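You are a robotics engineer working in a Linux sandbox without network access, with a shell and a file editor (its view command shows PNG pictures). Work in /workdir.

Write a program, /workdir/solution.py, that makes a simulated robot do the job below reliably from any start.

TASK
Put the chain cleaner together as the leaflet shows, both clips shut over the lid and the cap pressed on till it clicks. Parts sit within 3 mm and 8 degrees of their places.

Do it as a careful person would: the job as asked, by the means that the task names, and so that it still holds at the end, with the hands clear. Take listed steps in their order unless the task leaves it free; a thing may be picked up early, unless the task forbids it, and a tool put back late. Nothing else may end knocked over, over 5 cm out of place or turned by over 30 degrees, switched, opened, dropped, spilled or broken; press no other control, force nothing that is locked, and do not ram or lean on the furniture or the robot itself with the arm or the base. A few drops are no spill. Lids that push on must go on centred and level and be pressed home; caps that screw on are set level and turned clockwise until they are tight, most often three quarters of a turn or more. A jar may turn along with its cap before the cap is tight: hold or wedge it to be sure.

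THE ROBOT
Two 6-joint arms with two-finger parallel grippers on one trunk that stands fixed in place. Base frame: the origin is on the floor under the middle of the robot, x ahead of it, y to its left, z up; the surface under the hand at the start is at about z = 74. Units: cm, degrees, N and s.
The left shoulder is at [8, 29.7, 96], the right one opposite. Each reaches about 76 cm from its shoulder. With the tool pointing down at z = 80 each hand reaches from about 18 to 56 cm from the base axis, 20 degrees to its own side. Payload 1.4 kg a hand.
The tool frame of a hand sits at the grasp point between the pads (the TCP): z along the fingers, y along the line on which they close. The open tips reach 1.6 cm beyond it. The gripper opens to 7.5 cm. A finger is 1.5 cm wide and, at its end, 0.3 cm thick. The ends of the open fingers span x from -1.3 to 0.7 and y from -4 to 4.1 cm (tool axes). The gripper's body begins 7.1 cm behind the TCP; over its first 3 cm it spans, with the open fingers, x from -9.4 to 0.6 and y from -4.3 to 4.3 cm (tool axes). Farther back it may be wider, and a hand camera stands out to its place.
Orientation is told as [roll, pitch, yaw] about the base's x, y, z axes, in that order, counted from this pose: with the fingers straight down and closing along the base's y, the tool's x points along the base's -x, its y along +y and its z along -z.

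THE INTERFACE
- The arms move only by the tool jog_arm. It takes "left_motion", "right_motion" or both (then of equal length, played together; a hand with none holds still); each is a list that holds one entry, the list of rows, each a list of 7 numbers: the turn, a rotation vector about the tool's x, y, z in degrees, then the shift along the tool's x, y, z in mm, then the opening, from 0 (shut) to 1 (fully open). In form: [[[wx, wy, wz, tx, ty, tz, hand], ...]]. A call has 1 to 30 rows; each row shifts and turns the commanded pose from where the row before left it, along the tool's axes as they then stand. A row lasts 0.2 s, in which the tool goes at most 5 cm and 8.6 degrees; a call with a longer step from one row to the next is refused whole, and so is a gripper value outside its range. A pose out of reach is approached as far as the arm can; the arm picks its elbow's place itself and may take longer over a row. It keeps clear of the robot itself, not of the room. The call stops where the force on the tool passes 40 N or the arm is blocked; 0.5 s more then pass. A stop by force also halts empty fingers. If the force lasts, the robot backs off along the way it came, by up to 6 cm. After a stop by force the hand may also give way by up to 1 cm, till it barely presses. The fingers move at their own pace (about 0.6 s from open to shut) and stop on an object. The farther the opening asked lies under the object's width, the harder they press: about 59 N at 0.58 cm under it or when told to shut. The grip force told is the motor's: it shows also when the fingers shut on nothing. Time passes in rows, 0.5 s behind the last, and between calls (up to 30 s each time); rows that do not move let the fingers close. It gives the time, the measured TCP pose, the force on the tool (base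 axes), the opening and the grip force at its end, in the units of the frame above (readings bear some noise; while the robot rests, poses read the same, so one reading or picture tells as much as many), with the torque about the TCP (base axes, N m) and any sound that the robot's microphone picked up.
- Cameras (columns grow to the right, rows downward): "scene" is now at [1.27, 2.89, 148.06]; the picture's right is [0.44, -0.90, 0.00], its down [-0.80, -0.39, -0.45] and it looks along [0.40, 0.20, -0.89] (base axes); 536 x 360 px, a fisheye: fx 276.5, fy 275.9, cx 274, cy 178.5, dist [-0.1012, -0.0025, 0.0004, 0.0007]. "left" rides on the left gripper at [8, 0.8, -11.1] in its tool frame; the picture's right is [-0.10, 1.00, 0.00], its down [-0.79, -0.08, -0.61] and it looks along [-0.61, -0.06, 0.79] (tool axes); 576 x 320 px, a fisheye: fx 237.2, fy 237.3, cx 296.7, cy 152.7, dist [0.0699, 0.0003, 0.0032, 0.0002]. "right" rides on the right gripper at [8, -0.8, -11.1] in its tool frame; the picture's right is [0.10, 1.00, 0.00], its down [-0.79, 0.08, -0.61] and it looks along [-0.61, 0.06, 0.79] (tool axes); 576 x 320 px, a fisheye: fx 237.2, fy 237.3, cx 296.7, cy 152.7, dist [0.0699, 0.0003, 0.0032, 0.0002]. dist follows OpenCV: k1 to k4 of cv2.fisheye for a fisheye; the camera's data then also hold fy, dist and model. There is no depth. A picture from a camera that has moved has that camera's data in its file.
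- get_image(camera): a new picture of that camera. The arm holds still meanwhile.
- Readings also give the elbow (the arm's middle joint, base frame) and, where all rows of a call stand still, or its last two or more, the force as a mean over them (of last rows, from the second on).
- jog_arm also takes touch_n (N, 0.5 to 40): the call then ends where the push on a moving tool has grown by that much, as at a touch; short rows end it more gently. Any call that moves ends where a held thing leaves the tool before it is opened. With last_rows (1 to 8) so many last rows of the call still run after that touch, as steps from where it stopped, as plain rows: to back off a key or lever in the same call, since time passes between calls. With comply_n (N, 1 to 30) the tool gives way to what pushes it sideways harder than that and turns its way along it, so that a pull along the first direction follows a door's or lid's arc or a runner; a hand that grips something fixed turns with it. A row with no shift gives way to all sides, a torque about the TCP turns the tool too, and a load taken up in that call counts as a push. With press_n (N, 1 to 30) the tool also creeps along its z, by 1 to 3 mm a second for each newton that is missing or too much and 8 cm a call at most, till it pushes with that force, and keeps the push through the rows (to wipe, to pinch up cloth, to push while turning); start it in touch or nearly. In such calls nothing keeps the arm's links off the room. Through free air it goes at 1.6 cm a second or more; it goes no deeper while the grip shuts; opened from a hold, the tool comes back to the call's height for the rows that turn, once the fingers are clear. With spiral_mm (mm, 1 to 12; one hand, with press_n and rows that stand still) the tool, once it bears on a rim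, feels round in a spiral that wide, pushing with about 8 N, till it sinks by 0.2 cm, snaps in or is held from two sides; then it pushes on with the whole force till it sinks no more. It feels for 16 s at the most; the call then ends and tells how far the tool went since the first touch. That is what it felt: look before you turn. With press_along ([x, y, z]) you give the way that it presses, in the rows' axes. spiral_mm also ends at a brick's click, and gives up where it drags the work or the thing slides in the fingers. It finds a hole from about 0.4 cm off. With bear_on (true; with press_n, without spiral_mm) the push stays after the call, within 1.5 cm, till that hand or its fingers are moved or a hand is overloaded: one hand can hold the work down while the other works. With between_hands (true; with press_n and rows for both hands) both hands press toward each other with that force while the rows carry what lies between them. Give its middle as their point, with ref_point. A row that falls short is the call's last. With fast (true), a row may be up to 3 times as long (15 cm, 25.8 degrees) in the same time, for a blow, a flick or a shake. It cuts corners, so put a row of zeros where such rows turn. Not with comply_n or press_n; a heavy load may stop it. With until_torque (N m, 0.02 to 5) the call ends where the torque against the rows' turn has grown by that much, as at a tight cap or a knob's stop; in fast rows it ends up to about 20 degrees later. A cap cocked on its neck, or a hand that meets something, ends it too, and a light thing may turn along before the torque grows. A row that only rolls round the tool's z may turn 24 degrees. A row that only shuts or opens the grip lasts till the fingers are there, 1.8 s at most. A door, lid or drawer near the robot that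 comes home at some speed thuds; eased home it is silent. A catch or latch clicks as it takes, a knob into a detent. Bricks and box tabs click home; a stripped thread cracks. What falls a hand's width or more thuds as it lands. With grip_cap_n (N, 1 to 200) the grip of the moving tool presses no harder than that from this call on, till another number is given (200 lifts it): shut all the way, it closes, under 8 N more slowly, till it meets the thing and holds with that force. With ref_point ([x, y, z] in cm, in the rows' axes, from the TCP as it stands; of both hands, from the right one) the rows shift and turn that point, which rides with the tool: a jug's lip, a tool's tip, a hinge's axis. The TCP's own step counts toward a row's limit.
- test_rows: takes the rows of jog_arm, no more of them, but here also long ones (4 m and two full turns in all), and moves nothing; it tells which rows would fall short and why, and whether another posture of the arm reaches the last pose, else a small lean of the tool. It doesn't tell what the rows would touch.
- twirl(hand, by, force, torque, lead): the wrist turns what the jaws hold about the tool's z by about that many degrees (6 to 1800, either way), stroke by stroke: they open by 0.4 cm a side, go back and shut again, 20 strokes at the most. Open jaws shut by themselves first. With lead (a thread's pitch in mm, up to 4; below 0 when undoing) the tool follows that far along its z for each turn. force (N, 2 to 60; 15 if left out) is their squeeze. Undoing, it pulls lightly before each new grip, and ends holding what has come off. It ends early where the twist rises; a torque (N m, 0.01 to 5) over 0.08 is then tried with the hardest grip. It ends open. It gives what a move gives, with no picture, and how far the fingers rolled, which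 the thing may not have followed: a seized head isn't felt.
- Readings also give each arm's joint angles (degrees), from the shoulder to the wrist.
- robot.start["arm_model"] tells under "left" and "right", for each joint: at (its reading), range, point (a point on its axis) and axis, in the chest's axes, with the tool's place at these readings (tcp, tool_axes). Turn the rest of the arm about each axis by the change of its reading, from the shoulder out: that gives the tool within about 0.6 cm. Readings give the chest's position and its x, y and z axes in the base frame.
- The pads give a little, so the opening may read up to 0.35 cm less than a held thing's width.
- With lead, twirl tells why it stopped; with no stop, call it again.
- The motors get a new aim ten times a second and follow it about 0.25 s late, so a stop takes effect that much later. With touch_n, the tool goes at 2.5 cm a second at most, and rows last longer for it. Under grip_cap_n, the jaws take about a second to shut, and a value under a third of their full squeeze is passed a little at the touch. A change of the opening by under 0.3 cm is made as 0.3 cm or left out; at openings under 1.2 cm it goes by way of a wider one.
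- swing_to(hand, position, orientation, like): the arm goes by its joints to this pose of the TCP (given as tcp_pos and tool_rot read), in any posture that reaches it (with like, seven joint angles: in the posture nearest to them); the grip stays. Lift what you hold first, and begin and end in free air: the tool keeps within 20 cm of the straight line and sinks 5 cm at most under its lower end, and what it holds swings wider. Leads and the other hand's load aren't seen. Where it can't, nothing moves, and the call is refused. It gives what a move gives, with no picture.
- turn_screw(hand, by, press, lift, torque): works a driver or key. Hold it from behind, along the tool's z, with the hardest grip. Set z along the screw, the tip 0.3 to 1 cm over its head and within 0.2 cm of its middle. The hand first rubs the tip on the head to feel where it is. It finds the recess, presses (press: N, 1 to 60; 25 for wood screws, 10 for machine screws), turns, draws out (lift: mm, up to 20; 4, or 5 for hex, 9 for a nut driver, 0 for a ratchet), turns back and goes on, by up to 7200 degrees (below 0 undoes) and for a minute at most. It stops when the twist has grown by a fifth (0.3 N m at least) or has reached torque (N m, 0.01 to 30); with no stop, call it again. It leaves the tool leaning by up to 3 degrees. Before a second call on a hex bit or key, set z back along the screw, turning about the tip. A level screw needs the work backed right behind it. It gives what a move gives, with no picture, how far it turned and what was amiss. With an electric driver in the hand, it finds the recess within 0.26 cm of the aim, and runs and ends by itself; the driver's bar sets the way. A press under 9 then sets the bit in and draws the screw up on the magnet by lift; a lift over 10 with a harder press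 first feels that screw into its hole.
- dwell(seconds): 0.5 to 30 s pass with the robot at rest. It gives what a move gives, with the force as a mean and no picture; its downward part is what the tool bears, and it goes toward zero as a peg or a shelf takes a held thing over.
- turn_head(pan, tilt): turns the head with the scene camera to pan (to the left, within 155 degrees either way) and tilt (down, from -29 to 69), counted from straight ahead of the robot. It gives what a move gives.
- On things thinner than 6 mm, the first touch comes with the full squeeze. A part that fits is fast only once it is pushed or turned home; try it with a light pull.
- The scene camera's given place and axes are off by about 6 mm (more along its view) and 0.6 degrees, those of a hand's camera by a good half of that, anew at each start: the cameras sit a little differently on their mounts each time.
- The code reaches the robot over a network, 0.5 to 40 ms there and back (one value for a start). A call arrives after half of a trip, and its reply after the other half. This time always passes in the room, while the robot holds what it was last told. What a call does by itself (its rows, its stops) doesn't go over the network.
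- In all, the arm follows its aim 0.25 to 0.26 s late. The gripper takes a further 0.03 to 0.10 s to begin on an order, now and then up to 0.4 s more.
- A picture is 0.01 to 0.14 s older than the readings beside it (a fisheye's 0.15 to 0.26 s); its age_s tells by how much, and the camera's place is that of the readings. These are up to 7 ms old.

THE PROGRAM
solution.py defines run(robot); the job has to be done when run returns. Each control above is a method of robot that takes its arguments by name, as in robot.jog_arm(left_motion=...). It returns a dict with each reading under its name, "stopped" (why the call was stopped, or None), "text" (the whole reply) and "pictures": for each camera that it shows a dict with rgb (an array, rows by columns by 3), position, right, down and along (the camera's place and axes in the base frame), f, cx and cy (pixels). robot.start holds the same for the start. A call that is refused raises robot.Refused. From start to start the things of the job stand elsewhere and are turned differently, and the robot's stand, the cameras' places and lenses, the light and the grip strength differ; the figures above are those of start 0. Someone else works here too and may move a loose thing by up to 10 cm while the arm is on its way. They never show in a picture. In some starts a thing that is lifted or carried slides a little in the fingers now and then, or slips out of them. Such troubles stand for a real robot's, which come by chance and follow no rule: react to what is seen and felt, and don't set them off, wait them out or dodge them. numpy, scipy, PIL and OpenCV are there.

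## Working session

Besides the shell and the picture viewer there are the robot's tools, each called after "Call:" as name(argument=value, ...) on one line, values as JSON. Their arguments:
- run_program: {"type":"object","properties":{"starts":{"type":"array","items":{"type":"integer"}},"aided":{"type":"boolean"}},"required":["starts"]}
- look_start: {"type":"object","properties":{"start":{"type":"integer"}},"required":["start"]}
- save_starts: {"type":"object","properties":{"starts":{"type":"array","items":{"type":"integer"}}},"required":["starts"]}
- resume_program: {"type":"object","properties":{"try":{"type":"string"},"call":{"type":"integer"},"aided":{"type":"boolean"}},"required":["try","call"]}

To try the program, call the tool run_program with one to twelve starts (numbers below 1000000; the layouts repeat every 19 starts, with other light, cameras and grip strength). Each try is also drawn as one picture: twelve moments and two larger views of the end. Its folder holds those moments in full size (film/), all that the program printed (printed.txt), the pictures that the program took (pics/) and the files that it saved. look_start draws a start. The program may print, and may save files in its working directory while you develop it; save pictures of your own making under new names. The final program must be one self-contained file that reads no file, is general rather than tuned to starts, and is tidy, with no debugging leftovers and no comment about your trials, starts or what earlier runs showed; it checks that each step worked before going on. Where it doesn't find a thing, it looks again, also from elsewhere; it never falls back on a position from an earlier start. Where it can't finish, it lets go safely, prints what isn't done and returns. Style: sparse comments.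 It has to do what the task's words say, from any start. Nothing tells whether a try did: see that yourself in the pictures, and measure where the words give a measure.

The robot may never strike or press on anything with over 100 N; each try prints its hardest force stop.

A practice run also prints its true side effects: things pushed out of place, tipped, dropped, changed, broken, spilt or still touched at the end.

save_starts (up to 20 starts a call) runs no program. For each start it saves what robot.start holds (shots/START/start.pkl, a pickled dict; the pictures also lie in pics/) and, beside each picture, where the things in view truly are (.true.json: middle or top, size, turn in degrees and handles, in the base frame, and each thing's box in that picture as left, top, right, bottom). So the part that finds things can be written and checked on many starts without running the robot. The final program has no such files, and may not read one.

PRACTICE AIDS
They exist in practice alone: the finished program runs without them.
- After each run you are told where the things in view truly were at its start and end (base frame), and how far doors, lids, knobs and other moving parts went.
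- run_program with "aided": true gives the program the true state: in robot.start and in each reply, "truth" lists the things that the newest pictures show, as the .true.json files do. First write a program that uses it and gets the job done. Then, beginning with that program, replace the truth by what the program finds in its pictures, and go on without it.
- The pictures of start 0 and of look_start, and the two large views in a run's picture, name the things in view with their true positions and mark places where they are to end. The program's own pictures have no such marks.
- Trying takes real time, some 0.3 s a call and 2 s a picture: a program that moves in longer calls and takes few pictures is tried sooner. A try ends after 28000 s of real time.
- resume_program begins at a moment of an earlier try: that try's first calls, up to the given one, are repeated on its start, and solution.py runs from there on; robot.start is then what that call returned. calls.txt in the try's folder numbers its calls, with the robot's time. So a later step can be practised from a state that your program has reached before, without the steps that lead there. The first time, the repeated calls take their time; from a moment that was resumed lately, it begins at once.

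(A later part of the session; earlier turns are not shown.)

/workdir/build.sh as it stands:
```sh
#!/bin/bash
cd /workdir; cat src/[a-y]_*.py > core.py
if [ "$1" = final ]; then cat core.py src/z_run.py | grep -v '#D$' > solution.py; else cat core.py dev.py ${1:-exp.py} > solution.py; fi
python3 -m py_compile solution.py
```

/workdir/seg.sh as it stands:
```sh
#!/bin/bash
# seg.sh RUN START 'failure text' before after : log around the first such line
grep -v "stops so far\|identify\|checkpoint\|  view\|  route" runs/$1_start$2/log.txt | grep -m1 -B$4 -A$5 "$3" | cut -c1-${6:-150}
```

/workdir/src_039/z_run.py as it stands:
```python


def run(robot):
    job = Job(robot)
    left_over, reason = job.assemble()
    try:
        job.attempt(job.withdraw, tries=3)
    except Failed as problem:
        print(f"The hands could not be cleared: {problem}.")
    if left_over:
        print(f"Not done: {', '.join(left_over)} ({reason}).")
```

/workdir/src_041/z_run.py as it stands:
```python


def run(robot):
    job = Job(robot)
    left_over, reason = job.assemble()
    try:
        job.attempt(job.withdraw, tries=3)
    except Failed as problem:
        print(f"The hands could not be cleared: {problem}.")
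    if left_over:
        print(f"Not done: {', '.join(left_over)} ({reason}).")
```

```bash
cd /workdir && cat src/g_world.py; cat dev.py exp.py
```

```text
# ---------------------------------------------------------------- what is where

KINDS = {"tub": "tub", "magnet": "magnet", "sponge": "sponge", "brush 1": "brush", "paddle": "paddle",
         "brush 2": "brush", "handle": "handle", "lid": "lid", "cap": "cap"}
REST = {"brush": 1.65, "paddle": 1.65}
FALLEN = {"sponge": [shift(z=0.94) @ turn(y=90) @ shift(z=-2.69), shift(z=1.76) @ turn(x=90) @ shift(z=-2.69)],
          "brush": [shift(z=1.77) @ turn(x=46), shift(z=1.77) @ turn(x=-46)]}
FALLEN["paddle"] = FALLEN["brush"]
PERIOD = {"tub": 360, "handle": 360, "magnet": 0, "cap": 0}
PLAY = np.array([0.12, 0.1, 0.1, 0.2, 0.15, 0.15])


def spread(x, y, z, roll, pitch, yaw):
    return np.r_[x, y, z, np.radians([roll, pitch, yaw])]


def clip_pose(side, angle):
    return shift(HINGE[0], side * HINGE[1], HINGE[2]) @ turn(z=90 - 90 * side) @ turn(x=-angle)


class Thing:
    def __init__(self, name, kind):
        self.name, self.kind, self.parent, self.T = name, kind, None, None
        self.last, self.sought = None, 0  # where it was lost, and how often it has been sought since
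        self.pads = self.width = self.gripped = None
        self.rests = [shift(z=REST.get(kind, 0.0))]
        self.shape(MODELS[kind])

    def shape(self, solids):
        self.solids = [(solid, np.eye(4)) for solid in solids]

    def on_table(self, x, y, yaw):
        return shift(x, y, TABLE) @ turn(z=yaw) @ self.rests[0]

    def cloud(self):
        return np.concatenate([apply(local, solid.cloud) for solid, local in self.solids])


class World:
    """Kalman filter over the errors of arms and cameras and the poses of the things."""

    def __init__(self, arms):
        self.arms, self.things = arms, {name: Thing(name, kind) for name, kind in KINDS.items()}
        self.mounts, self.wood, self.latest, self.clips, self.calibrated = {}, {}, {}, {}, set()
        lens = np.array([0.004, 0.002, 0.6, 0.6])
        blocks = {("mount", "scene"): spread(0.6, 0.6, 0.9, 0.6, 0.6, 0.6), ("lens", "scene"): lens}
        for hand in HANDS:
            blocks["arm", hand] = np.r_[[2.0] * 6, 0.1, 0.15, 0.5, 0.08, 0.03, 0.03, 0.06, 0.06, 0.05]
            blocks["play", hand], blocks["lens", hand] = PLAY, lens
            blocks["base", hand] = spread(0.3, 0.3, 0.3, 0.4, 0.6, 0.2)
            blocks["mount", hand] = spread(0.35, 0.35, 0.5, 0.4, 0.4, 0.4)
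        blocks.update({name: np.zeros(6) for name in self.things})
        ends = np.cumsum([len(b) for b in blocks.values()])
        self.slot = {key: slice(end - len(b), end) for (key, b), end in zip(blocks.items(), ends)}
        self.P = np.diag(np.concatenate(list(blocks.values())) ** 2)
        self.x = np.zeros(len(self.P))
        for hand in HANDS:
            self.x[self.slot["arm", hand]][9:] = (-0.35, -0.05, -0.03, -0.15, -0.17, -0.1)
        self.set_clips({1: 80, -1: 80})

    def set_clips(self, angles):
        self.clips.update(angles)
        self.things["tub"].solids[1:] = [(MODELS["clip"][0], clip_pose(s, a)) for s, a in self.clips.items()]

    def factors(self, hand, q, lag):
        return np.c_[np.eye(6), np.diag(self.arms[hand].kin.gravity(q))[:, 1:4], np.diag(lag.clip(-2.5, 2.5))]

    def joint_error(self, hand, q, lag, x=None):
        x = self.x if x is None else x
        return self.factors(hand, q, lag) @ x[self.slot["arm", hand]] + x[self.slot["play", hand]]

    def base(self, hand, x=None):
        foot = shift(*self.arms[hand].kin.foot, 92)
        return foot @ twist((self.x if x is None else x)[self.slot["base", hand]]) @ inv(foot), foot

    def frame(self, name, x=None):
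        """Pose of a hand or a thing, and how the state moves it."""
        x = self.x if x is None else x
        if name is None:
            return np.eye(4), np.zeros((6, len(x)))
        if name in self.things:
            thing = self.things[name]
            if thing.T is None:
                raise Moved(f"the {name} is not where it was")
            T, J = self.frame(thing.parent, x)
            T = T @ thing.T @ twist(x[self.slot[name]])
            J[:, self.slot[name]] = adjoint(T)
            return T, J
        arm = self.arms[name]
        A = self.factors(name, arm.q, arm.aim - arm.q)
        q = arm.q + A @ x[self.slot["arm", name]] + x[self.slot["play", name]]
        base, foot = self.base(name, x)
        J = np.zeros((6, len(x)))
        J[:, self.slot["play", name]] = arm.kin.jacobian(q, np.zeros(3))
        J[:, self.slot["arm", name]] = J[:, self.slot["play", name]] @ A
        J[:, self.slot["base", name]] = adjoint(foot)
        return base @ arm.kin.forward(q), J

    def pose(self, name):
        return self.frame(name)[0]

    def known(self, name):
        return name not in self.things or self.things[name].T is not None and self.known(self.things[name].parent)

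    def root(self, name):
        """The hand or the loose thing that a thing rides with."""
        while name in self.things and self.things[name].parent is not None:
            name = self.things[name].parent
        return name

    def assembly(self, name):
        """The solids of a thing and of all that is fitted to it, with their poses in its frame."""
        fitted = [(child, thing) for child, thing in self.things.items() if thing.parent == name]
        return self.things[name].solids + [(solid, thing.T @ T) for child, thing in fitted for solid, T in self.assembly(child)]

    def cloud(self, name):
        return np.concatenate([apply(local, solid.cloud) for solid, local in self.assembly(name)])

    def camera(self, picture, x=None):
        x = self.x if x is None else x
        name = picture.camera
        T, J = self.frame(None if name == "scene" else name, x)
        T = T @ (picture.given if name == "scene" else self.mounts[name]) @ twist(x[self.slot["mount", name]])
        J[:, self.slot["mount", name]] = adjoint(T)
        picture.lens = x[self.slot["lens", name]]
        return T, J

    def picture(self, camera, data):
        picture = Picture(data, self.wood.get(camera))
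        picture.camera, self.latest[camera] = camera, picture
        if picture.wood is not None:
            self.wood.setdefault(camera, picture.wood)
        if camera in HANDS and camera not in self.mounts:
            self.mounts[camera] = inv(self.arms[camera].kin.forward(self.arms[camera].q)) @ picture.given
        if camera in HANDS and camera not in self.calibrated and self.arms[camera].width > 3:
            self.calibrate(picture)
        return picture

    def fade(self, key, keep, sigma):
        s = self.slot[key]
        self.x[s] *= keep
        self.P[s] *= keep[:, None]
        self.P[:, s] *= keep
        self.P[s, s] += np.diag(sigma ** 2)

    def arm_moved(self, hand, travel, steered):
        keep = np.exp(-0.07 * np.minimum(steered, 1) - travel / 15)
        self.fade(("play", hand), keep, PLAY * np.sqrt(1 - keep ** 2))

    def loosen(self, name, sigma, axes=np.eye(4)):
        A = adjoint(axes) * sigma
        self.P[self.slot[name], self.slot[name]] += A @ A.T

    def put(self, name, parent, T, sigma):
        self.things[name].parent, self.things[name].T = parent, T
        self.fade(name, np.zeros(6), sigma)

    def hand_over(self, name, parent, symmetry=np.eye(4)):
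        """Lets a thing ride with another parent, from where it is now."""
        (T, J), (B, JB) = self.frame(name), self.frame(parent)
        T = T @ symmetry
        F = np.eye(len(self.x))
        F[self.slot[name]] = adjoint(inv(T)) @ (J - JB)
        self.P = F @ self.P @ F.T
        self.things[name].parent, self.things[name].T = parent, inv(B) @ T

    def bodies(self, x=None):
        """Every solid whose place is known: owner, solid, pose and Jacobian."""
        out = []
        for name, thing in self.things.items():
            if self.known(name):
                T, J = self.frame(name, x)
                out += [(name, solid, T @ local, J) for solid, local in thing.solids]
        for hand, arm in self.arms.items():
            T, J = self.frame(hand, x)
            out += [(hand, MODELS[part][0], T @ shift(y=side * arm.width / 2), J)
                    for part, side in (("finger+", 1), ("finger-", -1), ("palm", 0))]
        return out

    @staticmethod
    def visible(picture, camera, bodies, k, creases=True):
        """Edge points of body k in view: place, outward direction, whether against another colour."""
        _, solid, T, _ = bodies[k]
        eye = camera[:3, 3]
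        p, out, outline = solid.edges(apply(inv(T), eye), creases and solid.colour in ("blue", "grey"))
        spacing = 0.17 * picture.focal[0] / np.linalg.norm(apply(T, solid.centre) - eye)
        keep = picture.shows(picture.project(apply(inv(camera) @ T, p)))
        keep &= np.arange(len(p)) % max(1, int(2 / spacing)) == 0
        p, out, outline = p[keep], out[keep], outline[keep]
        gap = 0.17 * 2 / spacing
        rays = np.concatenate([apply(T, p + d * out) - eye for d in (0, gap, -gap)])
        hidden, same = np.zeros(len(p), bool), np.zeros(len(p), bool)
        for j, (_, other, B, _) in enumerate(bodies):
            t = other.hit(apply(inv(B), eye), rays @ B[:3, :3]).reshape(3, -1)
            hidden |= (t[0] < 1) | (t[1] < 0.98) | ((t[2] < 0.98) & (j != k))
            if other.colour == solid.colour or other.colour in SHINY and solid.colour in SHINY:
                same |= np.isfinite(t[1])
        hidden |= same & (solid.colour not in ("blue", "grey", "yellow") or not creases)
        return p[~hidden], out[~hidden], (outline & ~same)[~hidden]

    @staticmethod
    def image_of(picture, T, p, out):
        uv = picture.project(apply(T, p))
        return uv, unit(picture.project(apply(T, p + 0.01 * out)) - uv)

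    @staticmethod
    def match(picture, camera, mine, others, window, on_wood=False):
        """Slides the silhouette of some bodies over the colours. Gives score, shift and share in view."""
        corners = np.concatenate([picture.project(apply(inv(camera) @ T, solid.corners)) for _, solid, T, _ in mine])
        low, high = corners.min(0), corners.max(0)
        if (high < 0).any() or (low > picture.size).any() or (high - low).max() > 600:
            return 0.0, np.zeros(2), 0.0
        step = max(0.7, np.sqrt(np.prod(high - low + 1) / 1100))
        n = int(np.ceil(window / step))
        wide = np.dstack(np.meshgrid(*[np.arange(a - (n + 4) * step, b + (n + 5) * step, step) for a, b in zip(low, high)]))
        grid = wide[n:len(wide) - n, n:wide.shape[1] - n]
        rays = picture.ray(grid.reshape(-1, 2)) @ camera[:3, :3].T
        depth = np.array([solid.hit(apply(inv(T), camera[:3, 3]), rays @ T[:3, :3]) for _, solid, T, _ in mine + others])
        depth = depth.reshape(-1, *grid.shape[:2])
        whole, shown = np.isfinite(depth[:len(mine)]).any(0), picture.shows(grid)
        inside = [whole & shown & (depth.argmin(0) == k) for k in range(len(mine))]
        ring = ndimage.binary_dilation(whole, iterations=4) & ~ndimage.binary_dilation(whole) & shown
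        for (_, solid, _, _), d in zip(others, depth[len(mine):]):
            if on_wood or solid.colour in (None, mine[0][1].colour):
                ring &= np.isinf(d)
        if np.sum(inside) < 8:
            return 0.0, np.zeros(2), 0.0

        def total(colour, mask):
            return cv2.matchTemplate(sample(picture.likeness(colour), wide), np.float32(mask), cv2.TM_CCORR)

        fill = sum(total(b[1].colour, mask) for b, mask in zip(mine, inside)) / np.sum(inside)
        around = total("wood" if on_wood else mine[0][1].colour, ring) / max(ring.sum(), 1)
        score = fill * (around if on_wood else 1 - around)
        d = np.mgrid[-n:n + 1, -n:n + 1]
        best = np.unravel_index((score * np.exp(-0.04 * (d * d).sum(0) / (n * n + 1))).argmax(), score.shape)
        return float(score[best]), (np.array(best[::-1]) - n) * step, np.sum(inside) / whole.sum()

    def bare_share(self, picture, name):
        """How much of a thing the picture shows."""
        bodies = self.bodies()
        return self.match(picture, self.camera(picture)[0], [b for b in bodies if b[0] == name], [b for b in bodies if b[0] != name], 0)[2]

    def facing(self, picture):
        """From -1 to 1, how far a picture shows the tub's cup on the expected side and not opposite."""
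        camera, T, vote = self.camera(picture)[0], self.pose("tub"), 0.0
        screens = [b[1:3] for b in self.bodies() if b[1] is not MODELS["tub"][0]] + [(MODELS["tub hull"][0], T)]
        for sign in (1, -1):
            p = apply(T, lathe([(0.95, 0.3), (0.95, 0.7), (0.95, 1.1)], (*CUP, 0)) * (sign, sign, 1))
            uv = picture.project(apply(inv(camera), p))
            clear = picture.shows(uv)
            for solid, B in screens:
                clear &= np.isinf(solid.hit(apply(inv(B), camera[:3, 3]), (p - camera[:3, 3]) @ B[:3, :3]))
            vote += sign * np.mean(clear * (2 * sample(picture.likeness("blue"), uv) - 1))
        return np.clip(vote, -1, 1)

    def rows(self, picture, view, body, p, normal):
        """Image of edge points, and how the state moves them along their normals."""
        (camera, JC), (_, _, T, J) = view, body
        spot = apply(T, p)
        local = apply(inv(camera), spot)
        uv = picture.project(local)
        pull = np.stack([((picture.project(local + 1e-3 * e) - uv) * normal).sum(1) for e in np.eye(3)], 1) * 1e3
        pull = pull @ camera[:3, :3].T
        rows = np.c_[pull, np.cross(spot, pull)] @ (J - JC)
        for i, e in enumerate(np.eye(4), self.slot["lens", picture.camera].start):
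            rows[:, i] = ((picture.project(local, picture.lens + 1e-3 * e) - uv) * normal).sum(1) * 1e3
        return uv, rows

    def calibrate(self, picture):
        """Finds how a hand's camera sits on its mount, from the fingers in its picture."""
        hand, fits = picture.camera, []
        for depth in (-0.9, -0.45, 0, 0.45, 0.9, 1.35):
            start = self.x.copy()
            start[self.slot["mount", hand]][2] += depth
            start = self.fit(picture, [hand], start=start)[0]
            fits.append(self.fit(picture, [hand], False, start))
        x, P, share = max(fits, key=lambda fit: fit[2][hand] or 0)
        say("    calibrate", hand, np.round([f[2][hand] * 100 for f in fits]), 10 * x[self.slot["mount", hand]][:3])  #D
        if (share[hand] or 0) > 0.62:
            self.accept(x, P)
            self.calibrated.add(hand)

    def fit(self, picture, names, slide=True, start=None):
        """Fits the named things to a picture. Gives the new state, and each one's share of edges found
        (None where it is out of view)."""
        x, seen, offsets = self.x if start is None else start, {}, {}
        view, bodies = self.camera(picture, x), self.bodies(x)
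        groups = {name: [k for k, b in enumerate(bodies) if b[0] == name and b[1].colour] for name in names}
        for name, which in groups.items():
            centre = np.tile(bodies[which[0]][1].centre, (2, 1))
            rows = self.rows(picture, view, bodies[which[0]], centre, np.eye(2))[1]
            doubt = np.sqrt(np.diag(rows @ self.P @ rows.T).max())
            offsets[name] = np.zeros(2)
            if slide and doubt > 1.5:
                others = [b for b in bodies if b[0] != name]
                score, offset, _ = self.match(picture, view[0], [bodies[k] for k in which], others, min(3 * doubt + 2, 45))
                offsets[name] = offset * (score > 0.3)
        for n, reach in enumerate((5, 4, 3, 2, 1.5, 1.5)):
            view, bodies, found = self.camera(picture, x), self.bodies(x), {}
            for name, which in groups.items():
                parts = []
                for k in which:
                    if n in (0, 1, 3):
                        seen[k] = self.visible(picture, view[0], bodies, k, creases=n > 2)
                    p, out, outline = seen[k]
                    if len(p):
                        normal = self.image_of(picture, inv(view[0]) @ bodies[k][2], p, out)[1]
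                        uv, rows = self.rows(picture, view, bodies[k], p, normal)
                        lead = offsets[name] * (n == 0)
                        miss, weight = picture.find_edges(uv + lead, normal, reach, bodies[k][1].colour, outline)
                        parts.append((rows, miss + normal @ lead, weight, outline, normal, uv))
                if parts:
                    found[name] = [np.concatenate(column) for column in zip(*parts)]
            new, P = self.solve(x, found, reach, trust=n == 0)
            x, step = new, new - x
        share = dict.fromkeys(names)
        for name, (rows, miss, weight, outline, *_) in found.items():
            good = (weight > 0.2) & (np.abs(miss - rows @ step) < 1)
            if outline.sum() > 9:
                share[name] = good[outline].sum() / (outline.sum() + 3)
        self.found = found  #D
        return x, P, share

    def solve(self, x, found, reach, trust):
        step = np.zeros(len(x))
        for n in range(3):
            H, g = np.zeros_like(self.P), np.zeros(len(x))
            for rows, miss, weight, outline, normal, _ in found.values():
                if n or not trust:
                    weight = weight / (1 + ((miss - rows @ step) / (0.3 * reach)) ** 2) ** (1 + (n > 0))
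                weight = weight * np.where(outline, 1, 0.5)
                weight = weight / (0.3 * reach) ** 2 / (1 + weight.sum() / 80)
                # Blur swells or shifts a whole outline; that must not pass for distance.
                bias = np.c_[0.25 * outline, 0.1 * normal]
                B, R = bias * weight[:, None], rows * weight[:, None]
                R -= B @ np.linalg.solve(np.eye(3) + bias.T @ B, B.T @ rows)
                H += R.T @ rows
                g += R.T @ miss
            P = np.linalg.solve(np.eye(len(x)) + self.P @ H, self.P)
            step = self.x - x + P @ (g + H @ (x - self.x))
        return x + step, (P + P.T) / 2

    def accept(self, x, P):
        self.x, self.P = x.copy(), P
        for name, thing in self.things.items():
            if thing.T is not None:
                thing.T = thing.T @ twist(self.x[self.slot[name]])
            self.x[self.slot[name]] = 0


import pickle as _pk, time as _time, traceback as _tb
LOG = []
_f = None
def say(*a):
    global _f
    if _f is None: _f = open('log.txt', 'w')
    np.set_printoptions(precision=1, suppress=True, linewidth=200)
    print(*a, file=_f); _f.flush()
def _snap(w):
    return dict(x=w.x.copy(), P=w.P.astype(np.float32), arms={h: (a.q.copy(), a.aim.copy(), a.width) for h, a in w.arms.items()},
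                things={n: (t.parent, None if t.T is None else t.T.copy()) for n, t in w.things.items()}, clips=dict(w.clips), wood=dict(w.wood), mounts=dict(w.mounts))
class Spy:
    def __init__(s, r): s.r = r; s.start = r.start; s.Refused = r.Refused; s.n = 0; s.truth = r.start.get('truth'); s.rig = None
    def __getattr__(s, k):
        def call(**kw):
            rep = getattr(s.r, k)(**kw); s.n += 1
            if k == 'get_image':
                s.truth = rep.get('truth'); s.last = len(LOG)
                LOG.append(('pic', kw['camera'], rep['pictures'][kw['camera']], _snap(s.rig.world), s.truth, s.n))
            elif k != 'test_rows':
                extra = [l for l in rep['text'].split('\n') if not l.startswith(('left_', 'right_', 'time', 'chest', 'head')) and 'joints allow' not in l]
                if rep['stopped'] or any(extra): say('   [%d] %s' % (s.n, k), rep['stopped'], ' | '.join(extra)[:300])
                LOG.append(('go', k, {a: b for a, b in rep.items() if a not in ('pictures', 'truth', 'text')}, {h: a.aim.copy() for h, a in s.rig.arms.items()}, s.n))
            return rep
        return call
_TR = {'cleaner tub': 'tub', 'round magnet': 'magnet', 'sponge': 'sponge', 'brush': 'brush', 'paddle': 'paddle', 'cleaner lid': 'lid', 'black handle': 'handle', 'filler': 'cap'}
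VERBOSE = False
def true_things(lay):
    out = {}; b = 0
    for t in lay or []:
        for k, v in _TR.items():
            if k in t['name']:
                if v == 'brush': b += 1; v = f'brush {b}'
                out[v] = (np.array(t['centre']), t['yaw'], t.get('tilt', 0))
    return out
_MID = {'tub': (0, -1.1, 2.4), 'magnet': (0, 0, 1.1), 'sponge': (0, 0, 2.7), 'handle': (0, 0, 1.15), 'lid': (0, 0, 1.85), 'cap': (0, 0, .65)}
def report(job, hand, share):
    w = job.world; spy = job.rig.robot; tr = true_things(spy.truth); s = f'      [{spy.n}] {hand[0]}'; E = {}
    LOG[spy.last] = LOG[spy.last][:6] + (_snap(w),)
    for n, v in share.items():
        if n in HANDS or v is None: continue
        s += f' {n} {v:.2f}'; kind = KINDS[n]; T = w.pose(n); c = apply(T, np.array(_MID.get(kind, (0, 0, 0.))))
        cand = [t for k, t in tr.items() if KINDS[k] == kind]
        if cand:
            t = min(cand, key=lambda t: np.linalg.norm(t[0] - c)); p = PERIOD.get(kind, 180); E[n] = (c - t[0], wrap(yaw_of(T) - t[1], p) if p else 0, t)
    keys = list(E)
    if len(keys) >= 2 and keys[1] == 'tub' and w.things[keys[0]].parent:
        R = w.pose('tub')[:3, :3].T; t, u = E[keys[0]][2], E['tub'][2]
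        s += f' rel.err {10 * R @ (E[keys[0]][0] - E["tub"][0])} {E[keys[0]][1] - E["tub"][1]:.1f}'
        place = SEATS[keys[0]].place if keys[0] != 'cap' else SEATS['lid'].place @ SEATS['cap'].place
        s += f' true {10 * (turn(z=-u[1])[:3, :3] @ (t[0] - u[0]) + _MID["tub"] - apply(place, np.array(_MID.get(KINDS[keys[0]], (0, 0, 0.)))))} y{wrap(t[1] - u[1], 180):.0f} t{t[2]}' + (f' TUBTILT {u[2]}' if u[2] else '')
    elif keys: s += f' err {10 * E[keys[0]][0]} {E[keys[0]][1]:.1f}'
    say(s)
def save():
    chunk, k, n = [], 0, 0
    for e in LOG + [None]:
        if e is None or n == 45:
            _pk.dump(chunk, open(f'log{k:02d}.pkl', 'wb')); chunk, k, n = [], k + 1, 0
        if e: chunk.append(e); n += e[0] == 'pic'

def begin(robot):
    spy = Spy(robot); job = Job(spy); spy.rig = job.rig
    return job
CHECK = {}
def _plain(o, skip): return {k: v for k, v in vars(o).items() if k not in skip}
def checkpoint(job, label=''):
    spy = job.rig.robot
    if not hasattr(spy, 'n'): return
    CHECK[spy.n] = _pk.dumps(dict(world=_plain(job.world, ('arms', 'things', 'slot', 'found', 'latest')), things={n: _plain(t, ('solids',)) for n, t in job.things.items()},
        arms={h: _plain(a, ()) | {'kin': vars(a.kin)} for h, a in job.rig.arms.items()}, finder=_plain(job.finder, ('world',)),
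        job=_plain(job, ('rig', 'world', 'things', 'finder', 'planner', 'picture')), still=job.rig.still))
    say(f'  <checkpoint {spy.n} {label}>'); _pk.dump(CHECK, open('check.pkl', 'wb'))
def revive(robot, run, n):
    c = _pk.loads(_pk.load(open(f'/workdir/runs/{run}/check.pkl', 'rb'))[n])
    if 'arm_model' not in robot.start:
        class R: pass
        first = _pk.load(open('/workdir/shots/0/start.pkl', 'rb')); real = robot; robot = R(); robot.start = first; robot.Refused = getattr(real, 'Refused', None)
    else: real = robot
    spy = Spy(robot); job = Job(spy); spy.rig = job.rig; spy.r = real; spy.n = n
    vars(job.world).update(c['world']); job.world.set_clips({}); vars(job.finder).update(c['finder']); vars(job).update(c['job']); job.rig.still = c['still']
    for k, v in c['things'].items():
        t = job.things[k]; vars(t).update(v)
        if t.parent in HANDS and t.width is None: t.width = c['arms'][t.parent]['width'] + .1

    for h, v in c['arms'].items():
        a = job.rig.arms[h]; vars(a.kin).update(v.pop('kin')); vars(a).update(v)
    return job
def verdict(job):
    job.rig.turn_head(28, 60); job.rig.look('scene'); tr = true_things(job.rig.robot.truth)
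    if 'tub' not in tr: return say('VERDICT no truth')
    u = tr['tub']; R = turn(z=-u[1])[:3, :3]; bad = []
    for n in SEATS:
        place = SEATS[n].place if n != 'cap' else SEATS['lid'].place @ SEATS['cap'].place
        want = apply(place, np.array(_MID.get(KINDS[n], (0, 0, 0.))))
        c = [(10 * (R @ (t[0] - u[0]) + _MID["tub"] - want), t[2]) for k, t in tr.items() if KINDS[k] == KINDS[n]]
        bad.append(f'{n} {min(c, key=lambda e: np.linalg.norm(e[0]))}' if c else n + ' unseen')
    say('VERDICT', u, *bad)
def run(robot):
    job=begin(robot); t0=_time.process_time(); w0=_time.time()
    try:
        left_over, reason = job.assemble()
        job.attempt(job.withdraw, tries=3)
        say('ALL DONE' if not left_over else f'NOT DONE {left_over} {reason}')
        verdict(job)
    except Exception: say(_tb.format_exc())
    say('cpu',round(_time.process_time()-t0),'wall',round(_time.time()-w0),'calls',job.rig.robot.n)
    save()
```

```bash
cd /workdir && grep -m1 -B8 -A6 "out of reach" runs/041_start68/log.txt | grep -v identify | cut -c1-330; echo; ./seg.sh 041 58 'something lies' 14 12
```

```text
      [136] r tub 0.62 err [ 0.2 12.2 -0. ] 1.9
    DOWN 1 0.07 1.81 [0.0, -0.9, 0.5]
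      [139] l magnet 0.75 tub 0.56 rel.err [ 1.8  1.5 -0.6] -1.9 true [-1.1  0.3  0.5] y9 t0
      [140] r magnet 0.62 tub 0.68 rel.err [ 1.6  1.4 -0.9] -1.9 true [-1.1  0.3  0.5] y9 t0
    SEATED magnet [-0.3 -0.  -0.3] 0.5 0.4
STEP fit ('sponge',) 0
  <checkpoint 140 >
      route right -11.0 31 -8
   [149] jog_arm None right hand out of reach, approached as far as the arm can: row 7 (row 7: the arm would meet the other arm; short by 1.1 cm and 0.0 degrees)
  FAILED the right arm stopped: out of reach
  <checkpoint 149 failed>
STEP fit ('sponge',) 1
  <checkpoint 160 >
      route right -50 24 6.2
      [172] l sponge 0.98 err [-11.9  10.7   0. ] 2.2

      [147] l magnet 0.72 tub 0.81 rel.err [ 0.6 -0.6 -0.4] 0.2 true [-0.3  0.1  0.5] y-47 t0
      [148] r magnet 0.61 tub 0.80 rel.err [ 0.4 -1.4 -2.6] 0.2 true [-0.3  0.1  0.5] y-47 t0
    SEATED magnet [ 0.  -0.9 -2.1] 1.0 1.3
STEP fit ('sponge',) 0
  move sponge left 9.1 [39.   3.5] -150
      [160] l sponge 0.95 err [4.5 2.3 0. ] 1.3
      [162] l sponge 0.93 err [4.7 2.7 0. ] 1.4
      [167] l sponge 0.85 err [4.9 2.7 0. ] 1.7
    took sponge width 1.25 10.2
      MOVED sponge 0.7 0.9
      [175] l sponge 0.84 err [3.4 2.6 1.2] 0.2
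      [177] l sponge 0.90 err [ 3.3  3.5 -0.1] 0.3
      [180] l sponge 0.71 err [ 2.9 -0.7  3.3] -0.8
    set down 0.88 2.2
  FAILED something lies under the sponge
      MOVED sponge 0.64 0.68
      [191] l sponge 0.88 err [ 5.2 -5.   4.3] -0.7
    set down 0.67 2.8
      [200] l sponge 0.72 err [ 6.4 -7.3  0. ] -0.5
STEP fit ('sponge',) 1
      [203] l sponge 0.95 tub 0.83 err [ 3.3 -2.8  0. ] -0.4
      [205] l sponge 0.88 tub 0.86 err [ 2.9 -3.   0. ] -0.5
      [207] l sponge 0.84 tub 0.84 err [ 3.3 -2.7  0. ] -0.4
    took sponge width 2.35 8.8
      [213] l sponge 0.77 err [ 2.7 -2.7  0.3] -0.4
      [215] l sponge 0.85 err [ 1.9 -3.   0.4] -0.4
      [217] l sponge 0.90 tub 0.68 rel.err [ 0.5  0.  -0.9] 0.3 true [-2.7  3.9 73.5] y0 t1
```

```bash
cd /workdir && ./build.sh
```

```text
(no output)
```

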